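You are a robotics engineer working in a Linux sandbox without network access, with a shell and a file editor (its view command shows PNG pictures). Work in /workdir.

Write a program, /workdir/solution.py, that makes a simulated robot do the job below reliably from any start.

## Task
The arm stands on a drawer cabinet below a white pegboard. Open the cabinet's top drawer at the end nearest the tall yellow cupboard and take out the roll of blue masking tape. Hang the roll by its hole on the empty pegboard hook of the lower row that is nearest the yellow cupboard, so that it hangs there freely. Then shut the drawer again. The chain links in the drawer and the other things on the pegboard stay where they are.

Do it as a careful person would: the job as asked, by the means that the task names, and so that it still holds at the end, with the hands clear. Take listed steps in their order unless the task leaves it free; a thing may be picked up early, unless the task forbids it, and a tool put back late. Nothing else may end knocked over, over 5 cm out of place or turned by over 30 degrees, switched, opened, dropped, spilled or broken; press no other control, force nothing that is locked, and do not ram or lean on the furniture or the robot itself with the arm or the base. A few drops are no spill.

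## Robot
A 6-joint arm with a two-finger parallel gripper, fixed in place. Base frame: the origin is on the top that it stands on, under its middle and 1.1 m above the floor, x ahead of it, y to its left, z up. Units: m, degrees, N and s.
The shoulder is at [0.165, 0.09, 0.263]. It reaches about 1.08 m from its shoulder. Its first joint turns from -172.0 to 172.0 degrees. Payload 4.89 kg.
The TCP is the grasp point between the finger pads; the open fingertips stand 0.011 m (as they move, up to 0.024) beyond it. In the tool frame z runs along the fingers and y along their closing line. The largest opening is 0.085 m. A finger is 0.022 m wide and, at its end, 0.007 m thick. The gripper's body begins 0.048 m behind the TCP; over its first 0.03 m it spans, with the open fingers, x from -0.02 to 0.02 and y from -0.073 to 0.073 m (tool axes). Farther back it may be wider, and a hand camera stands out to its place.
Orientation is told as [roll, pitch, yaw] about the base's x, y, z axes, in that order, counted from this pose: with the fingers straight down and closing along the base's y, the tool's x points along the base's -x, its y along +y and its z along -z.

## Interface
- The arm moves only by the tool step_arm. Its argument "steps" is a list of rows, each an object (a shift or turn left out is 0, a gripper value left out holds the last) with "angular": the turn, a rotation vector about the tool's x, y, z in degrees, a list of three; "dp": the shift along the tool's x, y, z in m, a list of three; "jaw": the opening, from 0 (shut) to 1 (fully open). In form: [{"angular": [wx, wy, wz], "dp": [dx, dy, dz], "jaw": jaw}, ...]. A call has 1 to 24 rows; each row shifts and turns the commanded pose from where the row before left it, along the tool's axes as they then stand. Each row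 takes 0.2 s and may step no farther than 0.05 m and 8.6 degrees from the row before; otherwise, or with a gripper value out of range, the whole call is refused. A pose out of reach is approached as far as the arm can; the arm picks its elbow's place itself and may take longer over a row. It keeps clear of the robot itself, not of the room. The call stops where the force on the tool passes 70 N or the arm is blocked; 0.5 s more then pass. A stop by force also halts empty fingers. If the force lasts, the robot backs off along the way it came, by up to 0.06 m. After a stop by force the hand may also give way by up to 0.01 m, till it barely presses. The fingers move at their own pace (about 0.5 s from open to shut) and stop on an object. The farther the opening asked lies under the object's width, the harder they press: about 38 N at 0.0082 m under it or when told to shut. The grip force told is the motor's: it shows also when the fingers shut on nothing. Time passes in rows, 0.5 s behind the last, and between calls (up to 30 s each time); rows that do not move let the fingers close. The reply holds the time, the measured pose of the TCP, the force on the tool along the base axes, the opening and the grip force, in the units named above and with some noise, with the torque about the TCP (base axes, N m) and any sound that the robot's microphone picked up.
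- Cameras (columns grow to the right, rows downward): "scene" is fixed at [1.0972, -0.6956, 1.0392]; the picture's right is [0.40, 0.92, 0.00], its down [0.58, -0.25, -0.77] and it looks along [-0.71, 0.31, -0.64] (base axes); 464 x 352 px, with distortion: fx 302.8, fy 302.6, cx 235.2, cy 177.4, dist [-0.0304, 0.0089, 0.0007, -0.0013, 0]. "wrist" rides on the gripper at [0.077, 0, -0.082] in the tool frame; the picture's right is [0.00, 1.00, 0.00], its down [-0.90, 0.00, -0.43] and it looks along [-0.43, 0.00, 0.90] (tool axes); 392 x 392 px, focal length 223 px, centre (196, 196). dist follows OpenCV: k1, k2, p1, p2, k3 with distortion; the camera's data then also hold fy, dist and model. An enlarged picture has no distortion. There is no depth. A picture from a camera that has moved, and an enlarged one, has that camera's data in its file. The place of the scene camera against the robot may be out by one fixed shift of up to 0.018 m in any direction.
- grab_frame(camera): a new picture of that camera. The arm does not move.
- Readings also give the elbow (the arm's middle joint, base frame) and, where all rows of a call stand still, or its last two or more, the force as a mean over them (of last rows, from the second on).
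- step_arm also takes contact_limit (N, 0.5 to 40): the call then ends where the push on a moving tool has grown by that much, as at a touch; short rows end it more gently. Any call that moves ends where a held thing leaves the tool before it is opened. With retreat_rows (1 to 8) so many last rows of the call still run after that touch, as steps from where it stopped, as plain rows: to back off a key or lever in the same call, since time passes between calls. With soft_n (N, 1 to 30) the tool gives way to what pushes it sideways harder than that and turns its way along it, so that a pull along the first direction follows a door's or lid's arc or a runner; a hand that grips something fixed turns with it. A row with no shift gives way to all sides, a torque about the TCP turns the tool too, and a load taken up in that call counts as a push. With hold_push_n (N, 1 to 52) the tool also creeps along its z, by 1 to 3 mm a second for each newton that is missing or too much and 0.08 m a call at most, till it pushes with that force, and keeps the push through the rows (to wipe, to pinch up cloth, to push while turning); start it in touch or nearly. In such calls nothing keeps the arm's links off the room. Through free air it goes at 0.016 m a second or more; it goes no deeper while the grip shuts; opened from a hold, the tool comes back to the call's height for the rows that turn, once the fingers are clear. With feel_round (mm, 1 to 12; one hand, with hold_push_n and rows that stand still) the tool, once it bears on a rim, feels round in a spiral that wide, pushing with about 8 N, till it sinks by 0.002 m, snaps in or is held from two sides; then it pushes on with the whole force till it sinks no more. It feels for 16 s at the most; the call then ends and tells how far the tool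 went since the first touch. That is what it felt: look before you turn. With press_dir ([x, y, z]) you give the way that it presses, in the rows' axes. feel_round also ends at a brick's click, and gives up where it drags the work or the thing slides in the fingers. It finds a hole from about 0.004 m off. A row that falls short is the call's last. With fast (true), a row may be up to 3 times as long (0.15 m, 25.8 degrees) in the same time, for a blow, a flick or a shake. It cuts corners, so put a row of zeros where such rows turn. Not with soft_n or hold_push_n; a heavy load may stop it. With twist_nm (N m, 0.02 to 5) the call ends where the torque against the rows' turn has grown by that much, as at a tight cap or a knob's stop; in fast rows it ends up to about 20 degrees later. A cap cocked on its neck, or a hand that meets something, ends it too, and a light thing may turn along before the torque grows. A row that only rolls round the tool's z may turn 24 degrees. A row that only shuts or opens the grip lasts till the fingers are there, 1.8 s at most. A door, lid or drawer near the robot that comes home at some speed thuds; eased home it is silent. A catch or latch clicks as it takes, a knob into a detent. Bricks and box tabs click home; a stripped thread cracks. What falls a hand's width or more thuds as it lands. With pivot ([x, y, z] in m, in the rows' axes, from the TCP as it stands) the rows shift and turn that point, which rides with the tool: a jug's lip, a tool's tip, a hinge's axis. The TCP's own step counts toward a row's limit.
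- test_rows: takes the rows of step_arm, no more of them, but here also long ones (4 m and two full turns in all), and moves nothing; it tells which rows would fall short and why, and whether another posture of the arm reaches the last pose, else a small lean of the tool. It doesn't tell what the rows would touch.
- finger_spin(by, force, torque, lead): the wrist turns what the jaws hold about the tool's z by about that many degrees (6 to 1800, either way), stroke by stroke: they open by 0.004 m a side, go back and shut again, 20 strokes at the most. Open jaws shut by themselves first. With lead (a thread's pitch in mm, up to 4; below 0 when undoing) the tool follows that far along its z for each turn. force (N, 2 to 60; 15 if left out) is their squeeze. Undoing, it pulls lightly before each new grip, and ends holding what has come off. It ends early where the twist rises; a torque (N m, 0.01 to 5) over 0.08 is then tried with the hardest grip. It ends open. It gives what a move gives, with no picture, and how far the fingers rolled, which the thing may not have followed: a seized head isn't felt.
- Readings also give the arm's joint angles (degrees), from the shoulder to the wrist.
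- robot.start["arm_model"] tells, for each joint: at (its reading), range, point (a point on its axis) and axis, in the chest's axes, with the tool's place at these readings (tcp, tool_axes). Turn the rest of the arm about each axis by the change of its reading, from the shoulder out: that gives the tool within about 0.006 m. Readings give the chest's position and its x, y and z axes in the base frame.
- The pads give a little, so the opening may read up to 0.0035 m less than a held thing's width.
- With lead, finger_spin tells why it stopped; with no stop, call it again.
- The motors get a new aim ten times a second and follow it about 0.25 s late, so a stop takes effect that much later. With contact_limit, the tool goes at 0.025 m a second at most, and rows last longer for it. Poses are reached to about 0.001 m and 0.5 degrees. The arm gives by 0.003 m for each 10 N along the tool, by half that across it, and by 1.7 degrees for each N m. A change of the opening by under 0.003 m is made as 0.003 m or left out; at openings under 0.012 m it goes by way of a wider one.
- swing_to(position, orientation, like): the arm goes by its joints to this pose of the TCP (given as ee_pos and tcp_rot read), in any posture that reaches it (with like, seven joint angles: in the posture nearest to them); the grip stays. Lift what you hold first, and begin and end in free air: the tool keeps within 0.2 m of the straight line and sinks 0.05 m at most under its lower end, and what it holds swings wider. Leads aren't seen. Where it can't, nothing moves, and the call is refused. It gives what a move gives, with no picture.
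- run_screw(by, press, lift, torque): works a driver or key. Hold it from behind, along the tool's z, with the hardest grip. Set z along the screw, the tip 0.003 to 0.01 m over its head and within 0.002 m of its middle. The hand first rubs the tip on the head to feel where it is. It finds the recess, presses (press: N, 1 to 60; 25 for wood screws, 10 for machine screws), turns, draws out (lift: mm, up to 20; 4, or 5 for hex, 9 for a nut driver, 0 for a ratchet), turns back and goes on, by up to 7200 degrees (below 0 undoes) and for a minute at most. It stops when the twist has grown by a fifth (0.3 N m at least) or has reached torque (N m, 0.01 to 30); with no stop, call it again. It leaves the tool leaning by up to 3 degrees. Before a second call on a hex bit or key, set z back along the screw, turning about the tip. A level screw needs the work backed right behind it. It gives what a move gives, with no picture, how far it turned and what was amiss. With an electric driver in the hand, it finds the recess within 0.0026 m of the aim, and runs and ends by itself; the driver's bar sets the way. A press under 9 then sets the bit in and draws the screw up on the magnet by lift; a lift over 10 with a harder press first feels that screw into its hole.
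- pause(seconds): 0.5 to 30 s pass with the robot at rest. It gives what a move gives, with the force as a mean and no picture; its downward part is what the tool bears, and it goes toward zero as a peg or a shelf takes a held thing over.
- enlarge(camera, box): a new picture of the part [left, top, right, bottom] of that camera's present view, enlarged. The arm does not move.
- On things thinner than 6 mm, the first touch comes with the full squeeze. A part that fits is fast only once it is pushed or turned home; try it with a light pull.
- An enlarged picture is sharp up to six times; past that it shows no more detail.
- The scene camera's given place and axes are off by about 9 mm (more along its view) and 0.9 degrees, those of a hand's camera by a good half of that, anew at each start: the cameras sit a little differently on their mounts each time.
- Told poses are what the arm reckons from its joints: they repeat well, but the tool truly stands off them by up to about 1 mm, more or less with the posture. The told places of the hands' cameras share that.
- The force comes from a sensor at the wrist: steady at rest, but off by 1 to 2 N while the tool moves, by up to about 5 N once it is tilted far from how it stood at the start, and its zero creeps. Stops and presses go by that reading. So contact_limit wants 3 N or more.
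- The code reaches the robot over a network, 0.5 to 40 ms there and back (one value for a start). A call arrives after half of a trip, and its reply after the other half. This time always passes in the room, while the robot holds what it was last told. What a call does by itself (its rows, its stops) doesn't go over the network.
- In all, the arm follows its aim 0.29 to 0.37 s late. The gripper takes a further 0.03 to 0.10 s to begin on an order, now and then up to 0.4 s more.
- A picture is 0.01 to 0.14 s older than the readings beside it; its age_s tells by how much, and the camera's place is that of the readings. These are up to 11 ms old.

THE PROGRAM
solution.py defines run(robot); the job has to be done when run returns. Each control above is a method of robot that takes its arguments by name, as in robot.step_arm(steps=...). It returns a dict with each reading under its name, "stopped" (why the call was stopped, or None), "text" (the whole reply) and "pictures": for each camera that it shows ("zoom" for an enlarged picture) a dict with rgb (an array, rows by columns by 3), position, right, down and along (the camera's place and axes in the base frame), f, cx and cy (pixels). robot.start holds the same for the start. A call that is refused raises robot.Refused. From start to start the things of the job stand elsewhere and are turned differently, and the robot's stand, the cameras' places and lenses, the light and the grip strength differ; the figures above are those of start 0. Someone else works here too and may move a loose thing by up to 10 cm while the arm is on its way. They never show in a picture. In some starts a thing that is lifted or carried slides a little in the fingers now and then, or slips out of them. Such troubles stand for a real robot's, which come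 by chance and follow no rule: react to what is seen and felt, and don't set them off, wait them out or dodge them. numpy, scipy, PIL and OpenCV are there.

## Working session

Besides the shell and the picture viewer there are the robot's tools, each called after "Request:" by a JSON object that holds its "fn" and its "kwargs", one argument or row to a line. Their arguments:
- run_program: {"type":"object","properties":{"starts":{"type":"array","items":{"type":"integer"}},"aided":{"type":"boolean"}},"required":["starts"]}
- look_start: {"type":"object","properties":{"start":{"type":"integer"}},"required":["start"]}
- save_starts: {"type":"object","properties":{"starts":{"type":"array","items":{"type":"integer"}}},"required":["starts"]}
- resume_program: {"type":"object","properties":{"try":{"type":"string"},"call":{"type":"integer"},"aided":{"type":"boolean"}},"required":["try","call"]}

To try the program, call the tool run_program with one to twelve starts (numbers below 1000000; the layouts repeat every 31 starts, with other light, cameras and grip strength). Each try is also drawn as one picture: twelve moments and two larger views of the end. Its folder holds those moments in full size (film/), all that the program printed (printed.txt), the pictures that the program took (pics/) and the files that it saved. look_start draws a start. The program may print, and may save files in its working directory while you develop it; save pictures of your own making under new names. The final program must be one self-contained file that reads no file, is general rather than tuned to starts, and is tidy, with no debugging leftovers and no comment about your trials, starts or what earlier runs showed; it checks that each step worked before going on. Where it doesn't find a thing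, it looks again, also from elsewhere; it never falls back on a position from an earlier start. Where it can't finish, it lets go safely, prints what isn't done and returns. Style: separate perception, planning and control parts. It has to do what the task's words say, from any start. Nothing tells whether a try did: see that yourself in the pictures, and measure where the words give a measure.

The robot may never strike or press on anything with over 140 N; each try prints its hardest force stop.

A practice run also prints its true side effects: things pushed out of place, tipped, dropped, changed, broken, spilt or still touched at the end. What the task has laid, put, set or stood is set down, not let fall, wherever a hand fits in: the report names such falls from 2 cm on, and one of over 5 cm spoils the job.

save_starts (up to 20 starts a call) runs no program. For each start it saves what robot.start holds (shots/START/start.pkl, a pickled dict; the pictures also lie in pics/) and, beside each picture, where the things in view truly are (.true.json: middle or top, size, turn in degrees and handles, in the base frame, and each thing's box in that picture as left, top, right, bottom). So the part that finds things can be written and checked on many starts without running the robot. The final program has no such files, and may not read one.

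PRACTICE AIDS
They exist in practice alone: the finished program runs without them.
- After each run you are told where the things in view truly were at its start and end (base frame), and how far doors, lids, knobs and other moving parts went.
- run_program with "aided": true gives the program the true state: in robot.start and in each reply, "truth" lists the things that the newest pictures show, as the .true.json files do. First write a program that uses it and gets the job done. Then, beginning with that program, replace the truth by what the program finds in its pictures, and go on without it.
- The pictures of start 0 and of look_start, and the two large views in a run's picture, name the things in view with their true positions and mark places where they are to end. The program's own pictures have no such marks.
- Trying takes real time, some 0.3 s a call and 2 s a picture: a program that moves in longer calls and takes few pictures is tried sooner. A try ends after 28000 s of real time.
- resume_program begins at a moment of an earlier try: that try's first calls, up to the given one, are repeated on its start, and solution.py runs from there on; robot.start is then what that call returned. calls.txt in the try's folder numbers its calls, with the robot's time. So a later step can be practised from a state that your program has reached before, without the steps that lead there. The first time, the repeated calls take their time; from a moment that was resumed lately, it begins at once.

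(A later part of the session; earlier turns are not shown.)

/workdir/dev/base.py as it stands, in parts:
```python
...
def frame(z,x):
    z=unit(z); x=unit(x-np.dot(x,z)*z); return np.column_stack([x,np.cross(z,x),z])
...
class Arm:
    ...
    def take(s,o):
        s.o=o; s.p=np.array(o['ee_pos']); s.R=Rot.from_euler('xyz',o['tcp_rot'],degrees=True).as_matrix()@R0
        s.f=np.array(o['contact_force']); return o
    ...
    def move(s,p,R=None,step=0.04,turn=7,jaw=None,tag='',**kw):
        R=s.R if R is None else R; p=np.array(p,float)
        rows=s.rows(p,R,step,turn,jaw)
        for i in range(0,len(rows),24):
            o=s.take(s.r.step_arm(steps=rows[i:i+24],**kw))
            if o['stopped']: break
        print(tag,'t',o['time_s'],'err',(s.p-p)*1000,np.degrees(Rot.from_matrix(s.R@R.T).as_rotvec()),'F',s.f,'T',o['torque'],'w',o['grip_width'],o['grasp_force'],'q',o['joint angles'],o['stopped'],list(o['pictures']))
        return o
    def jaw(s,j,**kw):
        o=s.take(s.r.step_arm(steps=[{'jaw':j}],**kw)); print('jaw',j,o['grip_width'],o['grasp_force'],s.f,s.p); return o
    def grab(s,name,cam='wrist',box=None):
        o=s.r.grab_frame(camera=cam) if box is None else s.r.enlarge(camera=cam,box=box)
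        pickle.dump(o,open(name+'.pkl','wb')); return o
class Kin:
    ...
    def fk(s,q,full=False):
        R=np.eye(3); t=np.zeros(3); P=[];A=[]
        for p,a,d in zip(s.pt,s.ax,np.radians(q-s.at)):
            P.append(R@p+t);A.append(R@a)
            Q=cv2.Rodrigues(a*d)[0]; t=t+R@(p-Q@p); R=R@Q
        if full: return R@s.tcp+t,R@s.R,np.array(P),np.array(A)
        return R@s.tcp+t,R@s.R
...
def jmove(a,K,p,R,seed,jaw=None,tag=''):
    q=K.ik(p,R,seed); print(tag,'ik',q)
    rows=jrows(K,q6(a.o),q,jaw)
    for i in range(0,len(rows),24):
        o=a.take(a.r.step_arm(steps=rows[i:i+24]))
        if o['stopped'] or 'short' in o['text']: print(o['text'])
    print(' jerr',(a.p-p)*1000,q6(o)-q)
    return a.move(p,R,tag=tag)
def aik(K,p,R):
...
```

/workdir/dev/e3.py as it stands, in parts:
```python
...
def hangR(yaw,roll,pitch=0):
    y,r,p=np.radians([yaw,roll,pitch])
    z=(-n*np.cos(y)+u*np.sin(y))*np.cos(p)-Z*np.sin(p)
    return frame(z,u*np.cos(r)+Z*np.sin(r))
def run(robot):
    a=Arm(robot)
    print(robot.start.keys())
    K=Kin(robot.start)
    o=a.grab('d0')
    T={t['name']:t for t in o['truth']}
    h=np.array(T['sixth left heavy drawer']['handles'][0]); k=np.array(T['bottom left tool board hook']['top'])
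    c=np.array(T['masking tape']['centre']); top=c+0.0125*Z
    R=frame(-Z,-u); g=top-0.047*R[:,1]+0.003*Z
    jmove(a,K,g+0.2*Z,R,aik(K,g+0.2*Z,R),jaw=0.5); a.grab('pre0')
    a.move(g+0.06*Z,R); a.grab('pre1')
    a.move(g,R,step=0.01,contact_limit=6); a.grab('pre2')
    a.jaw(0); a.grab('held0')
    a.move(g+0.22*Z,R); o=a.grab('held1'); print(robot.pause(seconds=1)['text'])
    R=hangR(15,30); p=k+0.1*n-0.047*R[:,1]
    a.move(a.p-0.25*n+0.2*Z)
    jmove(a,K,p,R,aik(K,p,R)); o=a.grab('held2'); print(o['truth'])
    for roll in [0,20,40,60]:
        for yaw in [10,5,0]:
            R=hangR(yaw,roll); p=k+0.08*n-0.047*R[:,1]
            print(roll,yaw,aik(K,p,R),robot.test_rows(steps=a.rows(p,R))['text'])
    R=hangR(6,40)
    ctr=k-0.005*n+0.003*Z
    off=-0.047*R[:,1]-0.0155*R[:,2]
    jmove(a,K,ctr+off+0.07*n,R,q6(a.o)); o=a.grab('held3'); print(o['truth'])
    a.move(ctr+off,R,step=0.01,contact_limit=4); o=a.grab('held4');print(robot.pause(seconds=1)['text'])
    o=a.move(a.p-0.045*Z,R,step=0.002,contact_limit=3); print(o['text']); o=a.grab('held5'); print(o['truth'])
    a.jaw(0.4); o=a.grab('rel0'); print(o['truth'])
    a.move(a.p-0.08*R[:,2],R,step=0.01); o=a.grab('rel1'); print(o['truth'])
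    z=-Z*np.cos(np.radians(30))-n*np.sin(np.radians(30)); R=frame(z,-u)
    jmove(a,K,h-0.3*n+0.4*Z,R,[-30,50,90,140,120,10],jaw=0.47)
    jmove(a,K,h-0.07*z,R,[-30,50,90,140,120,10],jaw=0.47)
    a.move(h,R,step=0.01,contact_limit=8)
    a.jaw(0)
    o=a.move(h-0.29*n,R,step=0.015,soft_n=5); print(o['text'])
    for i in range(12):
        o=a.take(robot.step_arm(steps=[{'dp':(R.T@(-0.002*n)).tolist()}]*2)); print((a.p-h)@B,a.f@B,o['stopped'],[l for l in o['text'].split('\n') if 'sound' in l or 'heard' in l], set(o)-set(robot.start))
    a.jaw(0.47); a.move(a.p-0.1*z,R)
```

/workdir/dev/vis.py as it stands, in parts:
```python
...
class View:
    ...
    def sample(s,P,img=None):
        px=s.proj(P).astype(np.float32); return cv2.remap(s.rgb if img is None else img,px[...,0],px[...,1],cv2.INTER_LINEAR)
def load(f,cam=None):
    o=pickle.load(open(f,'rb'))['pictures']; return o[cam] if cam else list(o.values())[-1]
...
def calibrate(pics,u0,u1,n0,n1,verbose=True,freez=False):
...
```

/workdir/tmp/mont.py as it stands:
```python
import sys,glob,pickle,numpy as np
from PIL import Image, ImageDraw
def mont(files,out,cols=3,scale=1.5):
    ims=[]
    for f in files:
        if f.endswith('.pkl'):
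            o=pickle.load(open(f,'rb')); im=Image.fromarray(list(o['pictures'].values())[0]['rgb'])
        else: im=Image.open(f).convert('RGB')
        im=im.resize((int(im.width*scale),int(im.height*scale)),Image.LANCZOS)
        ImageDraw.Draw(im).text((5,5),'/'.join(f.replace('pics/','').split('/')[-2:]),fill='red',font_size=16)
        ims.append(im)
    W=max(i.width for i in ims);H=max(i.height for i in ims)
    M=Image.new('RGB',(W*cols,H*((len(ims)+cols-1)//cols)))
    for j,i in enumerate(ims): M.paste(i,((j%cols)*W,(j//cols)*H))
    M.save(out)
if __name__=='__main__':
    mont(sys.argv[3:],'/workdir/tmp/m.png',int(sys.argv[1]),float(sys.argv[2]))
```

View /workdir/tmp/m.png

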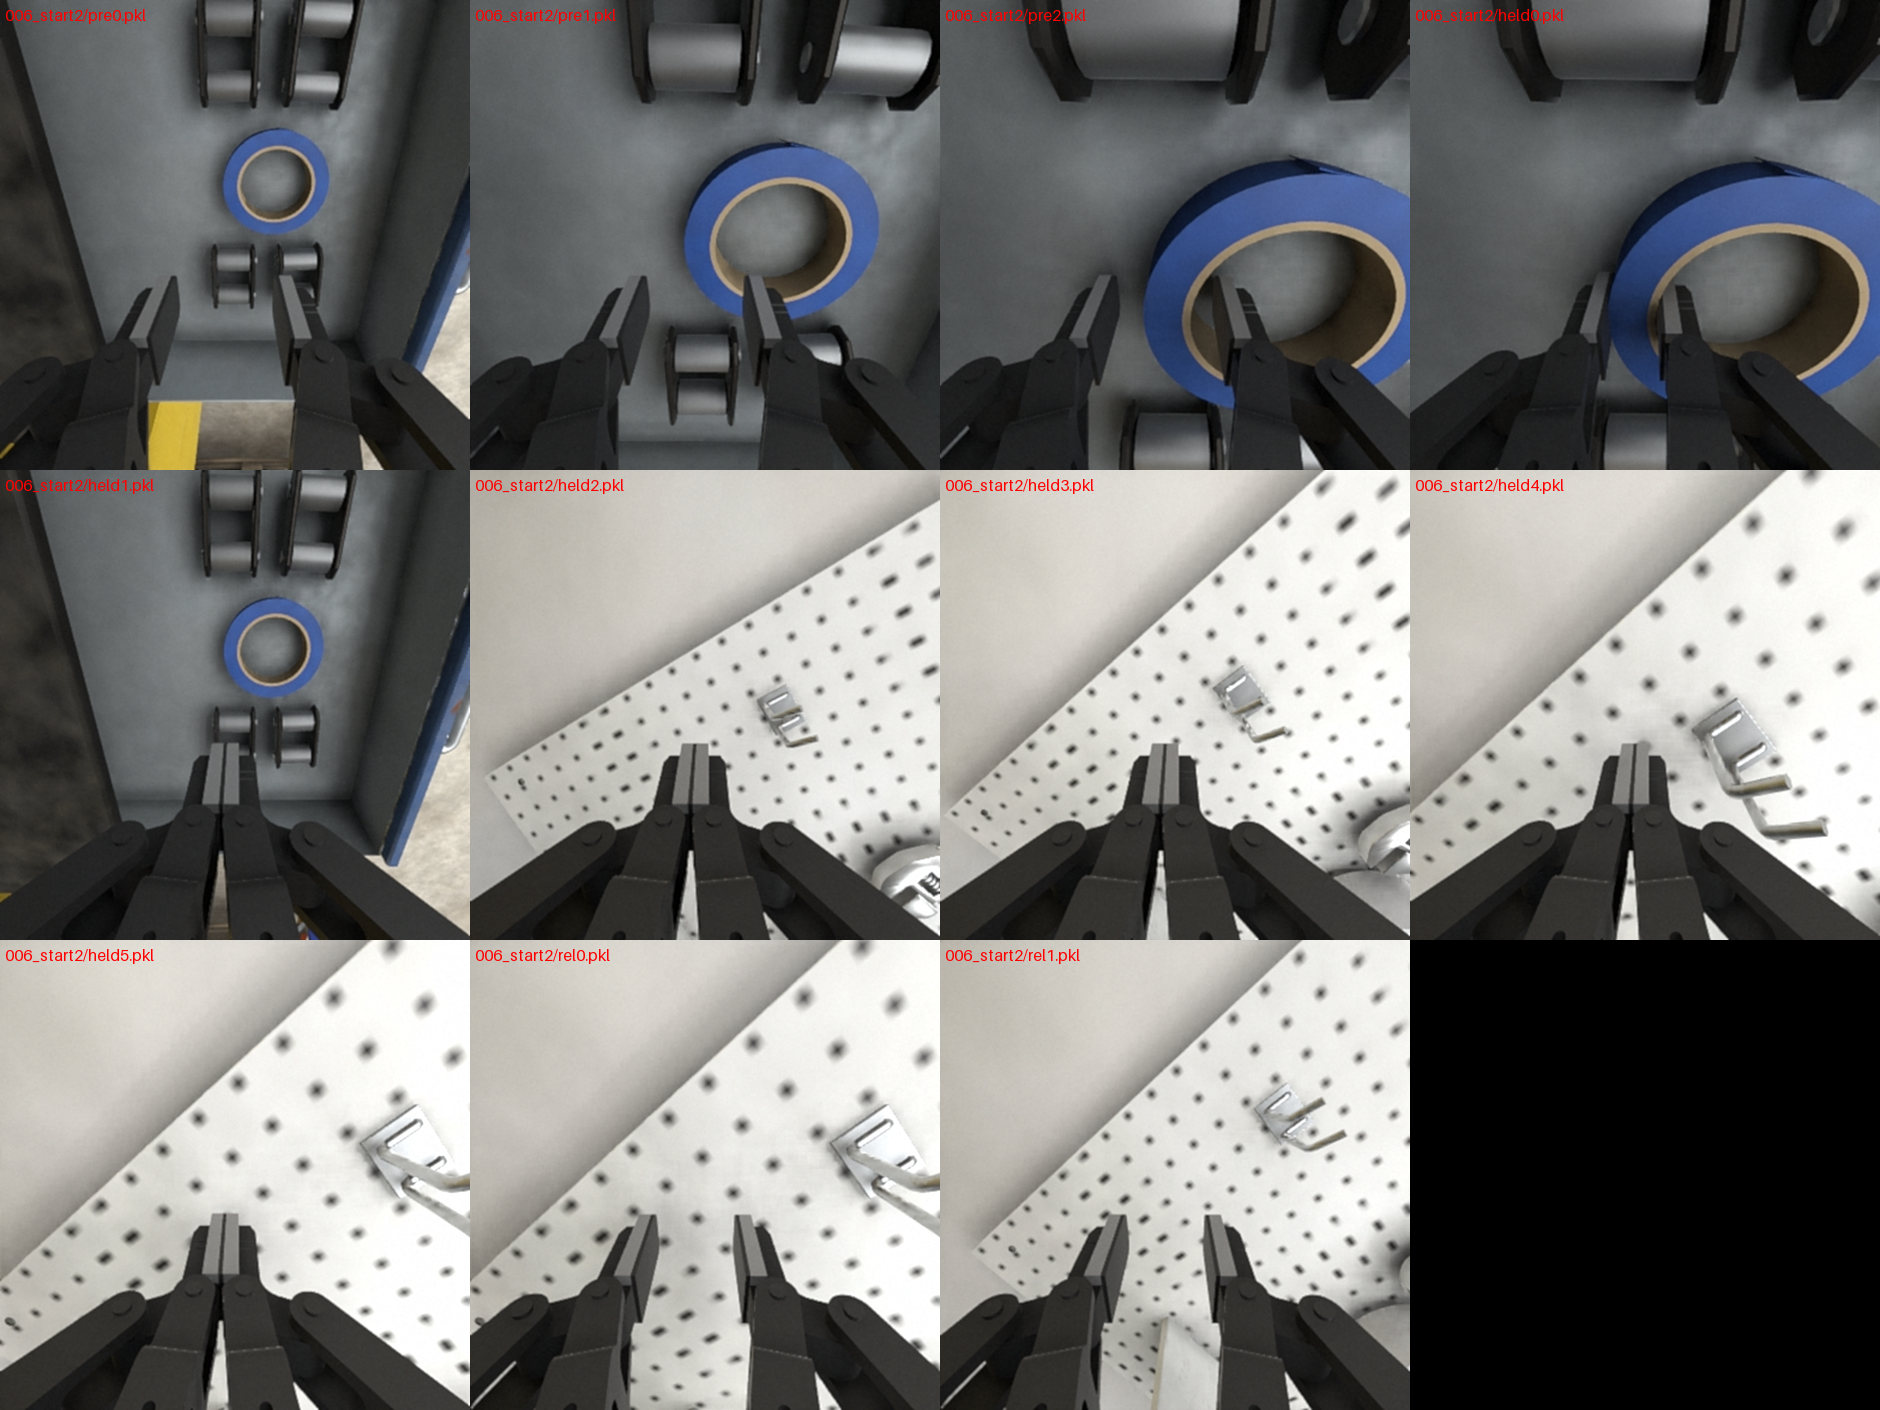

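View /workdir/runs/006_start2/film.png

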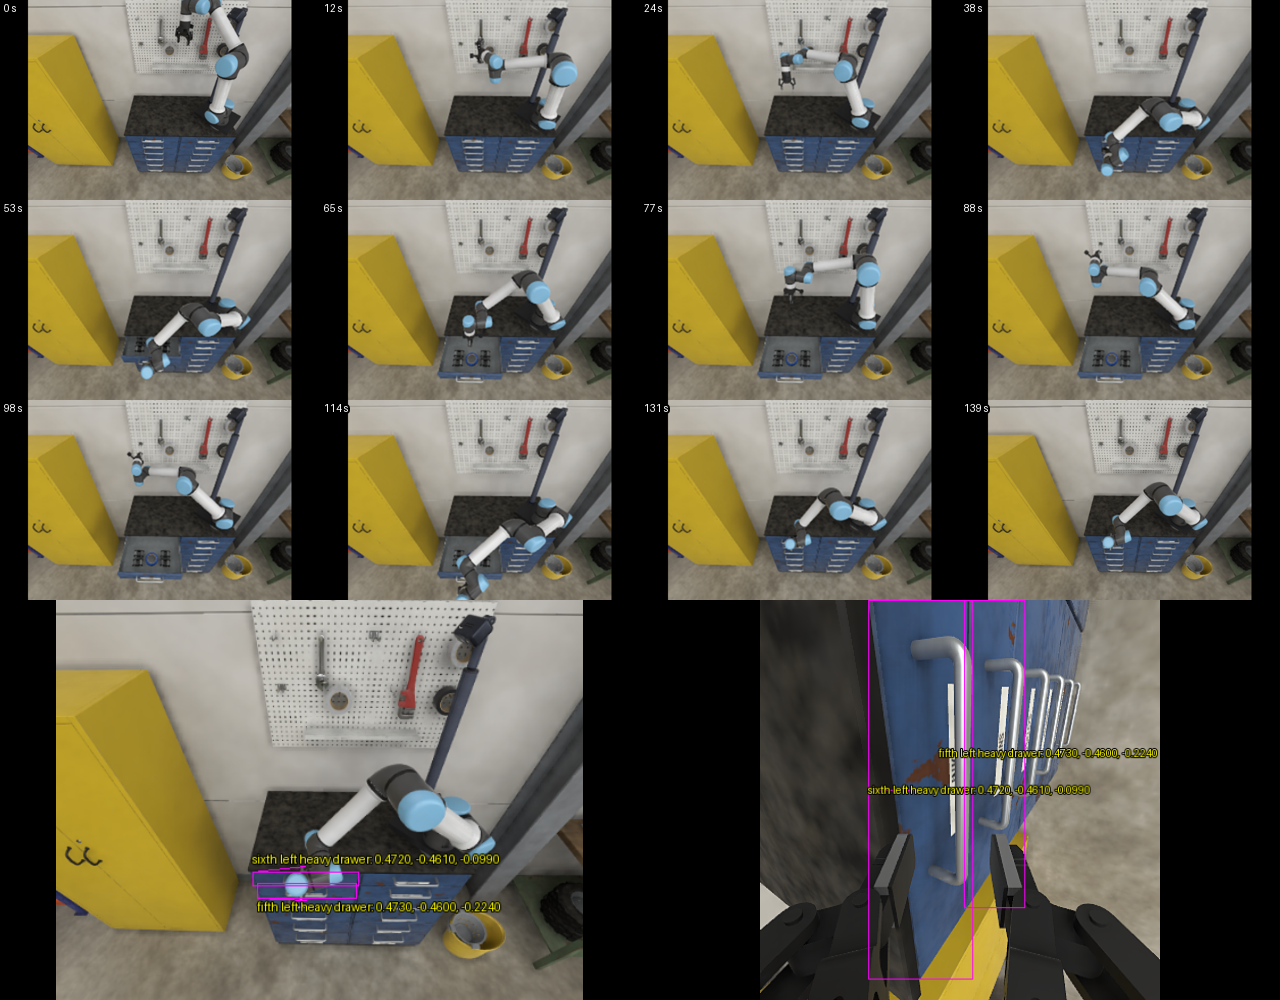

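```bash
cd /workdir; python3 - <<'E'
s=open('dev/e3.py').read()
i=s.index("    c=np.array(T['masking"); j=s.index("    R=hangR(15,30)")
s=s[:i]+'''    for att in range(3):
        T={t['name']:t for t in o['truth']}
        c=np.array(T['masking tape']['centre']); top=c+0.0125*Z
        R=frame(-Z,-u); g=top-0.047*R[:,1]+0.003*Z
        jmove(a,K,g+0.06*Z,R,aik(K,g+0.2*Z,R),jaw=0.5)
        a.move(g-0.012*Z,R,step=0.003,contact_limit=4); print('floor',a.p)
        a.move(g,R)
        a.jaw(0)
        for i in range(8):
            o=a.take(robot.step_arm(steps=[{'dp':[0,0,-0.0125]}]*2)); print(a.p,o['grip_width'],o['grasp_force'],o['stopped'])
            if o['stopped']: break
        o=a.grab(f'held1{att}'); print(o['truth'])
        if a.o['grip_width']>0.01: break
'''+s[j:]
i=s.index("    for roll in [0,20"); j=s.index("    R=hangR(6,40)")
s=s[:i]+s[j:]
s=s.replace('hangR(6,40)','hangR(4,10)')
s=s[:s.index("    z=-Z*np.cos(np.radians(30))")]
open('dev/e4.py','w').write(s)
E
cat dev/base.py dev/e4.py > solution.py
cat > tmp/pr.py <<'E'
import sys
for l in open(sys.argv[1]+'/printed.txt'):
    if l.startswith('[{'):
        print([t for t in eval(l) if t['name']=='masking tape'])
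    elif not l.startswith(('chest','elbow','joint')): print(l.rstrip()[:340])
E
```

```text
(no output)
```

Request:
{"fn": "resume_program", "kwargs": {
  "try": "runs/005_start2",
  "call": 50,
  "aided": true
}}

```text
start 2: the program ran to its end; ended at 108 s after 32 calls; force stops 0; side effects: none; picture: runs/007_start2/film.png
truly, at the start (base frame, m): sixth left heavy drawer middle [0.472, -0.461, -0.099], slid to 0.0 (shut 0.0, open 0.35); bottom left tool board hook top [0.301, -0.785, 0.622], turned 135.0 degrees; duct tape middle [0.122, -0.605, 0.585], turned -56.0 degrees; adjustable spanner middle [0.161, -0.672, 0.727], turned 50.0 degrees; pipe wrench middle [-0.1, -0.396, 0.665], turned 64.0 degrees; duct tape middle [-0.219, -0.264, 0.788], turned -56.0 degrees; duct tape middle [-0.219, -0.264, 0.586], turned -56.0 degrees
truly, at the end (base frame, m): sixth left heavy drawer middle [0.706, -0.228, -0.099], slid to 0.3305 (shut 0.0, open 0.35); masking tape middle [0.297, -0.788, 0.585], turned -34.0 degrees; bottom left tool board hook top [0.301, -0.785, 0.622], turned 135.0 degrees; adjustable spanner middle [0.161, -0.672, 0.727], turned 50.0 degrees; duct tape middle [0.122, -0.605, 0.585], turned -56.0 degrees
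truly, parts that move: sixth left heavy drawer slides from 0 (shut) to 350 (open) mm: 0 at the start, 0 to 330.5 on the way, 330.5 at the end
96, -0.06]], 'moves': 'slides', 'axis': [0.71, 0.71, 0.0], 'now': 0.3305, 'shut_open': [0.0, 0.35]}, {'name': 'masking tape', 'centre': [0.297, -0.79, 0.586], 'size': [0.112, 0.112, 0.025], 'yaw': -40.0, 'tilt': 90, 'foot_top_z': [0.518, 0.654]}, {'name': 'bottom left tool board hook', 'top': [0.301, -0.785, 0.622], 'size': [0.006, 0.025], 'yaw': 135.0}, {'name': 'adjustable spanner', 'centre': [0.161, -0.672, 0.727], 'size': [0.208, 0.056, 0.015], 'yaw': 50.0, 'tilt': 93, 'foot_top_z': [0.622, 0.832], 'handles': [[0.162, -0.673, 0.764]]}, {'name': 'duct tape', 'centre': [0.122, -0.605, 0.585], 'size': [0.115, 0.115, 0.048], 'yaw': -56.0, 'tilt': 93, 'foot_top_z': [0.514, 0.657]}]
jaw 0.4 0.0346 0.1 [-1.4  0.2 -1.4] [ 0.3152 -0.7822  0.5398]
[{'name': 'sixth left heavy drawer', 'centre': [0.706, -0.228, -0.099], 'handles': [[0.838, -0.096, -0.06]], 'moves': 'slides', 'axis': [0.71, 0.71, 0.0], 'now': 0.3305, 'shut_open': [0.0, 0.35]}, {'name': 'masking tape', 'centre': [0.297, -0.788, 0.585], 'size': [0.112, 0.112, 0.025], 'yaw': -34.0, 'tilt': 87, 'foot_top_z': [0.518, 0.653]}, {'name': 'bottom left tool board hook', 'top': [0.301, -0.785, 0.622], 'size': [0.006, 0.025], 'yaw': 135.0}, {'name': 'adjustable spanner', 'centre': [0.161, -0.672, 0.727], 'size': [0.208, 0.056, 0.015], 'yaw': 50.0, 'tilt': 93, 'foot_top_z': [0.622, 0.832], 'handles': [[0.162, -0.673, 0.764]]}, {'name': 'duct tape', 'centre': [0.122, -0.605, 0.585], 'size': [0.115, 0.115, 0.048], 'yaw': -56.0, 'tilt': 93, 'foot_top_z': [0.514, 0.657]}]
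 t 108.2 err [-0.5847  0.2232  0.1   ] [ 0.0901 -0.0465  0.1174] F [-1.7 -1.2 -2.2] T [-0.26, 0.24, 0.1] w 0.0346 0.2 q [-60.0, 48.9, 0.0, 56.2, 194.7, 160.9, 100.4] None []
[{'name': 'sixth left heavy drawer', 'centre': [0.706, -0.228, -0.099], 'handles': [[0.838, -0.096, -0.06]], 'moves': 'slides', 'axis': [0.71, 0.71, 0.0], 'now': 0.3305, 'shut_open': [0.0, 0.35]}, {'name': 'masking tape', 'centre': [0.297, -0.788, 0.585], 'size': [0.112, 0.112, 0.025], 'yaw': -34.0, 'tilt': 87, 'foot_top_z': [0.518, 0.653]}, {'name': 'bottom left tool board hook', 'top': [0.301, -0.785, 0.622], 'size': [0.006, 0.025], 'yaw': 135.0}, {'name': 'adjustable spanner', 'centre': [0.161, -0.672, 0.727], 'size': [0.208, 0.056, 0.015], 'yaw': 50.0, 'tilt': 93, 'foot_top_z': [0.622, 0.832], 'handles': [[0.162, -0.673, 0.764]]}, {'name': 'duct tape', 'centre': [0.122, -0.605, 0.585], 'size': [0.115, 0.115, 0.048], 'yaw': -56.0, 'tilt': 93, 'foot_top_z': [0.514, 0.657]}]
```

```bash
cd /workdir; R=runs/007_start2; python3 tmp/mont.py 4 1.2 $R/held*.pkl $R/rel?.pkl; python3 tmp/pr.py $R
```

```text
dict_keys(['stopped', 'text', 'time_s', 'ee_pos', 'tcp_rot', 'contact_force', 'torque', 'grip_width', 'grasp_force', 'joint angles', 'elbow', "joints allow a turn about the tool's z of", 'chest position', 'chest axes', 'truth', 'pictures', 'arm_model'])
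 ik [-35.3561  51.8492  94.9368 146.7916  89.9981   9.6399]
 jerr [-1.566  0.434  0.4  ] [ 0.0561 -0.1492  0.1632  0.0084  0.3019  0.2601]
 t 65.9 err [-0.566  0.134 -0.5  ] [ 0.212  -0.0711 -0.2002] F [-0.4  0.1  0.4] T [-0.02, -0.04, 0.0] w 0.0419 0.1 q [-35.5, 51.9, 0.0, 95.0, 146.8, 89.8, 9.7] None []
 t 71.3 err [-0.966  0.634  5.3  ] [0.1414 0.0004 0.2999] F [-0.5  0.2  1.2] T [-0.05, -0.02, -0.01] w 0.0422 0.3 q [-35.4, 59.6, 0.0, 92.8, 152.3, 89.9, 9.3] stopped in row 24: the force on the tool changed by as much as was asked; the commanded pose now lies on the row's line, as far along as the tool got []
floor [ 0.6658 -0.2656 -0.1112]
 t 72.2 err [ 0.334 -0.666 -0.1  ] [-0.2115  0.3539 -0.1997] F [ 0.   0.4 -1.1] T [-0.06, 0.0, -0.02] w 0.0422 0.1 q [-35.3, 58.9, 0.0, 92.7, 151.4, 90.4, 9.9] None []
jaw 0 0.0195 34.7 [-0.5  0.  -0.8] [ 0.6671 -0.2669 -0.1045]
[ 0.667  -0.2667 -0.0802] 0.0195 34.5 None
[ 0.6669 -0.2667 -0.0547] 0.0195 34.7 None
[ 0.6675 -0.2656 -0.0296] 0.0195 34.8 None
[ 0.6677 -0.266  -0.0049] 0.0195 34.6 None
[ 0.6674 -0.266   0.0201] 0.0195 34.3 None
[ 0.6676 -0.2664  0.045 ] 0.0195 34.8 None
[ 0.6678 -0.2665  0.0703] 0.0195 35.4 None
[ 0.6674 -0.2665  0.095 ] 0.0195 35.1 None
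[{'name': 'masking tape', 'centre': [0.7, -0.234, 0.079], 'size': [0.112, 0.112, 0.025], 'yaw': -136.0, 'tilt': 0, 'foot_top_z': [0.066, 0.092]}]
 t 84.5 err [ 0.3767 -1.9233 -0.4   ] [ 0.3528 -0.2134 -0.001 ] F [ 0.4  0.7 -1.3] T [-0.15, 0.1, 0.0] w 0.0192 34.9 q [-58.3, 18.6, 0.0, 90.5, 109.0, 90.1, -13.2] None []
 ik [-59.9547  43.5499  59.6281 193.1832 150.0391 120.8684]
 jerr [ 0.5064  1.0461 -0.7573] [ 0.0547  0.2501 -0.1281  0.8168  0.2609 -0.5684]
 t 92.5 err [ 0.0064 -0.3539 -0.4573] [ 0.1562 -0.2437 -0.0458] F [-0.5  0.  -3.5] T [-0.31, 0.19, 0.05] w 0.0192 34.8 q [-60.0, 43.4, 0.0, 59.7, 192.6, 150.1, 121.5] None []
[{'name': 'masking tape', 'centre': [0.363, -0.73, 0.622], 'size': [0.112, 0.112, 0.025], 'yaw': -30.0, 'tilt': 90, 'foot_top_z': [0.543, 0.7]}]
 ik [-60.7111  48.6991  50.8125 189.5165 160.2827 100.0251]
 jerr [ 0.895  -0.8929 -0.6174] [ 0.0111  0.0009 -0.0125 -0.3165 -0.0827 -0.1251]
 t 94.7 err [-0.005   0.1071  0.4826] [-0.3475  0.2004  0.1301] F [-1.1 -0.2 -2.6] T [-0.17, 0.19, 0.1] w 0.0192 34.9 q [-60.7, 48.9, 0.0, 50.5, 190.6, 160.1, 99.1] None []
[{'name': 'masking tape', 'centre': [0.346, -0.741, 0.626], 'size': [0.112, 0.112, 0.025], 'yaw': -43.0, 'tilt': 90, 'foot_top_z': [0.557, 0.694]}]
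 t 98.2 err [ 0.8925 -0.1954 -1.1174] [ 0.0989 -0.1865  0.1349] F [-0.6  0.1 -3.1] T [-0.21, 0.23, 0.07] w 0.0192 34.6 q [-66.0, 50.3, 0.0, 48.0, 187.9, 154.9, 100.5] None []
time_s: 99.8
ee_pos: [0.3146, -0.7823, 0.5778]
tcp_rot: [89.8, 10.2, 139.1]
contact_force: [-0.5, 0.1, -3.2]
mean force: [-0.69, 0.16, -3.04]
torque: [-0.22, 0.24, 0.06]
grip_width: 0.0192
grasp_force: 35.4
 t 104.8 err [0.5 0.2 7.2] [ 0.1644 -0.111   0.1348] F [-0.6 -0.9 -1.1] T [-0.09, 0.19, 0.15] w 0.0192 35.3 q [-66.0, 51.5, 0.0, 51.3, 192.5, 154.9, 100.4] stopped in row 22: the force on the tool changed by as much as was asked; the commanded pose now lies on the row's line, as far along as the tool got []
time_s: 104.8
ee_pos: [0.3152, -0.7822, 0.5398]
tcp_rot: [89.8, 10.0, 139.1]
contact_force: [-0.6, -0.9, -1.1]
torque: [-0.09, 0.19, 0.15]
grip_width: 0.0192
grasp_force: 35.3
stopped in row 22: the force on the tool changed by as much as was asked; the commanded pose now lies on the row's line, as far along as the tool got
[{'name': 'masking tape', 'centre': [0.297, -0.79, 0.586], 'size': [0.112, 0.112, 0.025], 'yaw': -40.0, 'tilt': 90, 'foot_top_z': [0.518, 0.654]}]
jaw 0.4 0.0346 0.1 [-1.4  0.2 -1.4] [ 0.3152 -0.7822  0.5398]
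[{'name': 'masking tape', 'centre': [0.297, -0.788, 0.585], 'size': [0.112, 0.112, 0.025], 'yaw': -34.0, 'tilt': 87, 'foot_top_z': [0.518, 0.653]}]
 t 108.2 err [-0.5847  0.2232  0.1   ] [ 0.0901 -0.0465  0.1174] F [-1.7 -1.2 -2.2] T [-0.26, 0.24, 0.1] w 0.0346 0.2 q [-60.0, 48.9, 0.0, 56.2, 194.7, 160.9, 100.4] None []
[{'name': 'masking tape', 'centre': [0.297, -0.788, 0.585], 'size': [0.112, 0.112, 0.025], 'yaw': -34.0, 'tilt': 87, 'foot_top_z': [0.518, 0.653]}]
```

View /workdir/tmp/m.png

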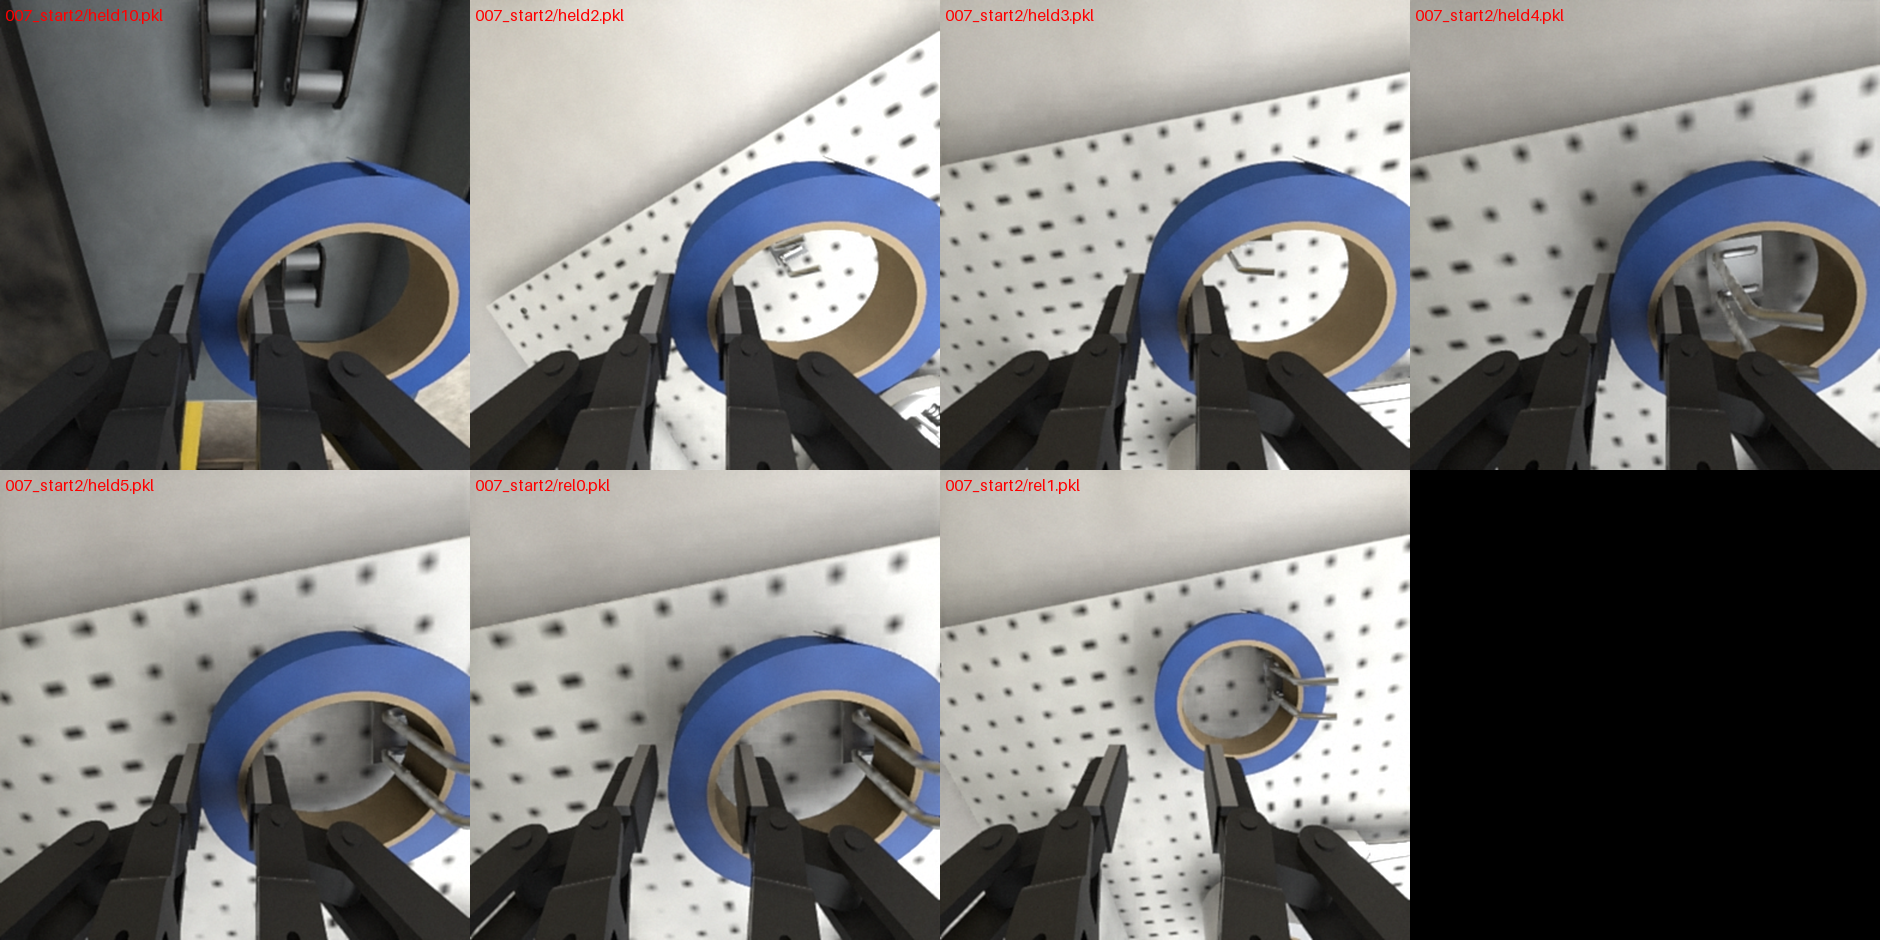

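```bash
cd /workdir; cat > tmp/c3.py <<'E'
exec(open('dev/base.py').read());exec(open('dev/vis.py').read())
s=2;R=f'runs/005_start{s}/'
pics=[load(f'shots/{s}/start.pkl','wrist')]+[load(R+f'{k}.pkl') for k in ['cal1','cal2','cal3','handle1','handle2']]
hu,hn=0.66,0.1945
m=calibrate(pics,hu-.3,hu+.25,hn-.54,hn-.06,verbose=False)
V=[View(load(R+f'board{k}.pkl'),m) for k in [1,2]]
U,H=np.meshgrid(np.arange(1.0,0.3,-0.0015),np.arange(1.0,0.25,-0.0015))
rows=[]
for d in [-0.376,-0.276]:
    P=U[...,None]*u+H[...,None]*Z+d*n
    ims=[v.sample(P) for v in V]; ims.append(ims[0]//2+ims[1]//2); rows.append(np.hstack(ims))
cv2.imwrite('tmp/m.png',np.vstack(rows)[...,::-1])
K=Kin(pickle.load(open('shots/2/start.pkl','rb')))
p,Rr,P,A=K.fk(np.array([-66.0, 51.5, 51.3, 192.5, 154.9, 100.4]),True); print(p@B,P@B,A@B)
E
python3 tmp/c3.py; ls runs/007_start2/film; python3 -c "
from PIL import Image
import glob
f=sorted(glob.glob('/workdir/runs/007_start2/film/*'))
M=Image.new('RGB',(1600,800))
for j,k in enumerate([5,10]):
    im=Image.open(f[k]);print(im.size); w,h=im.size
    M.paste(im.crop((int(.35*w),int(.1*h),int(.35*w)+int(.5*h),int(.6*h))).resize((800,800),Image.LANCZOS),(800*j,0))
M.save('/workdir/tmp/m2.png')"
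```

```text
[ 0.7755 -0.3303  0.5402] [[ 0.0424  0.0425  0.263 ]
 [ 0.0918  0.1713  0.263 ]
 [ 0.3554 -0.0702  0.5276]
 [ 0.7122 -0.2072  0.4408]
 [ 0.7578 -0.0886  0.4408]
 [ 0.7654 -0.1886  0.5405]] [[ 0.      0.      1.    ]
 [ 0.3584  0.9336  0.    ]
 [ 0.3584  0.9336  0.    ]
 [-0.3584 -0.9336  0.    ]
 [-0.005   0.0019 -1.    ]
 [ 0.0714 -0.9974 -0.0023]]
00_59s.png
01_65s.png
02_65s.png
03_71s.png
04_76s.png
05_82s.png
06_82s.png
07_90s.png
08_98s.png
09_105s.png
10_105s.png
11_108s.png
(640, 400)
(640, 400)
```

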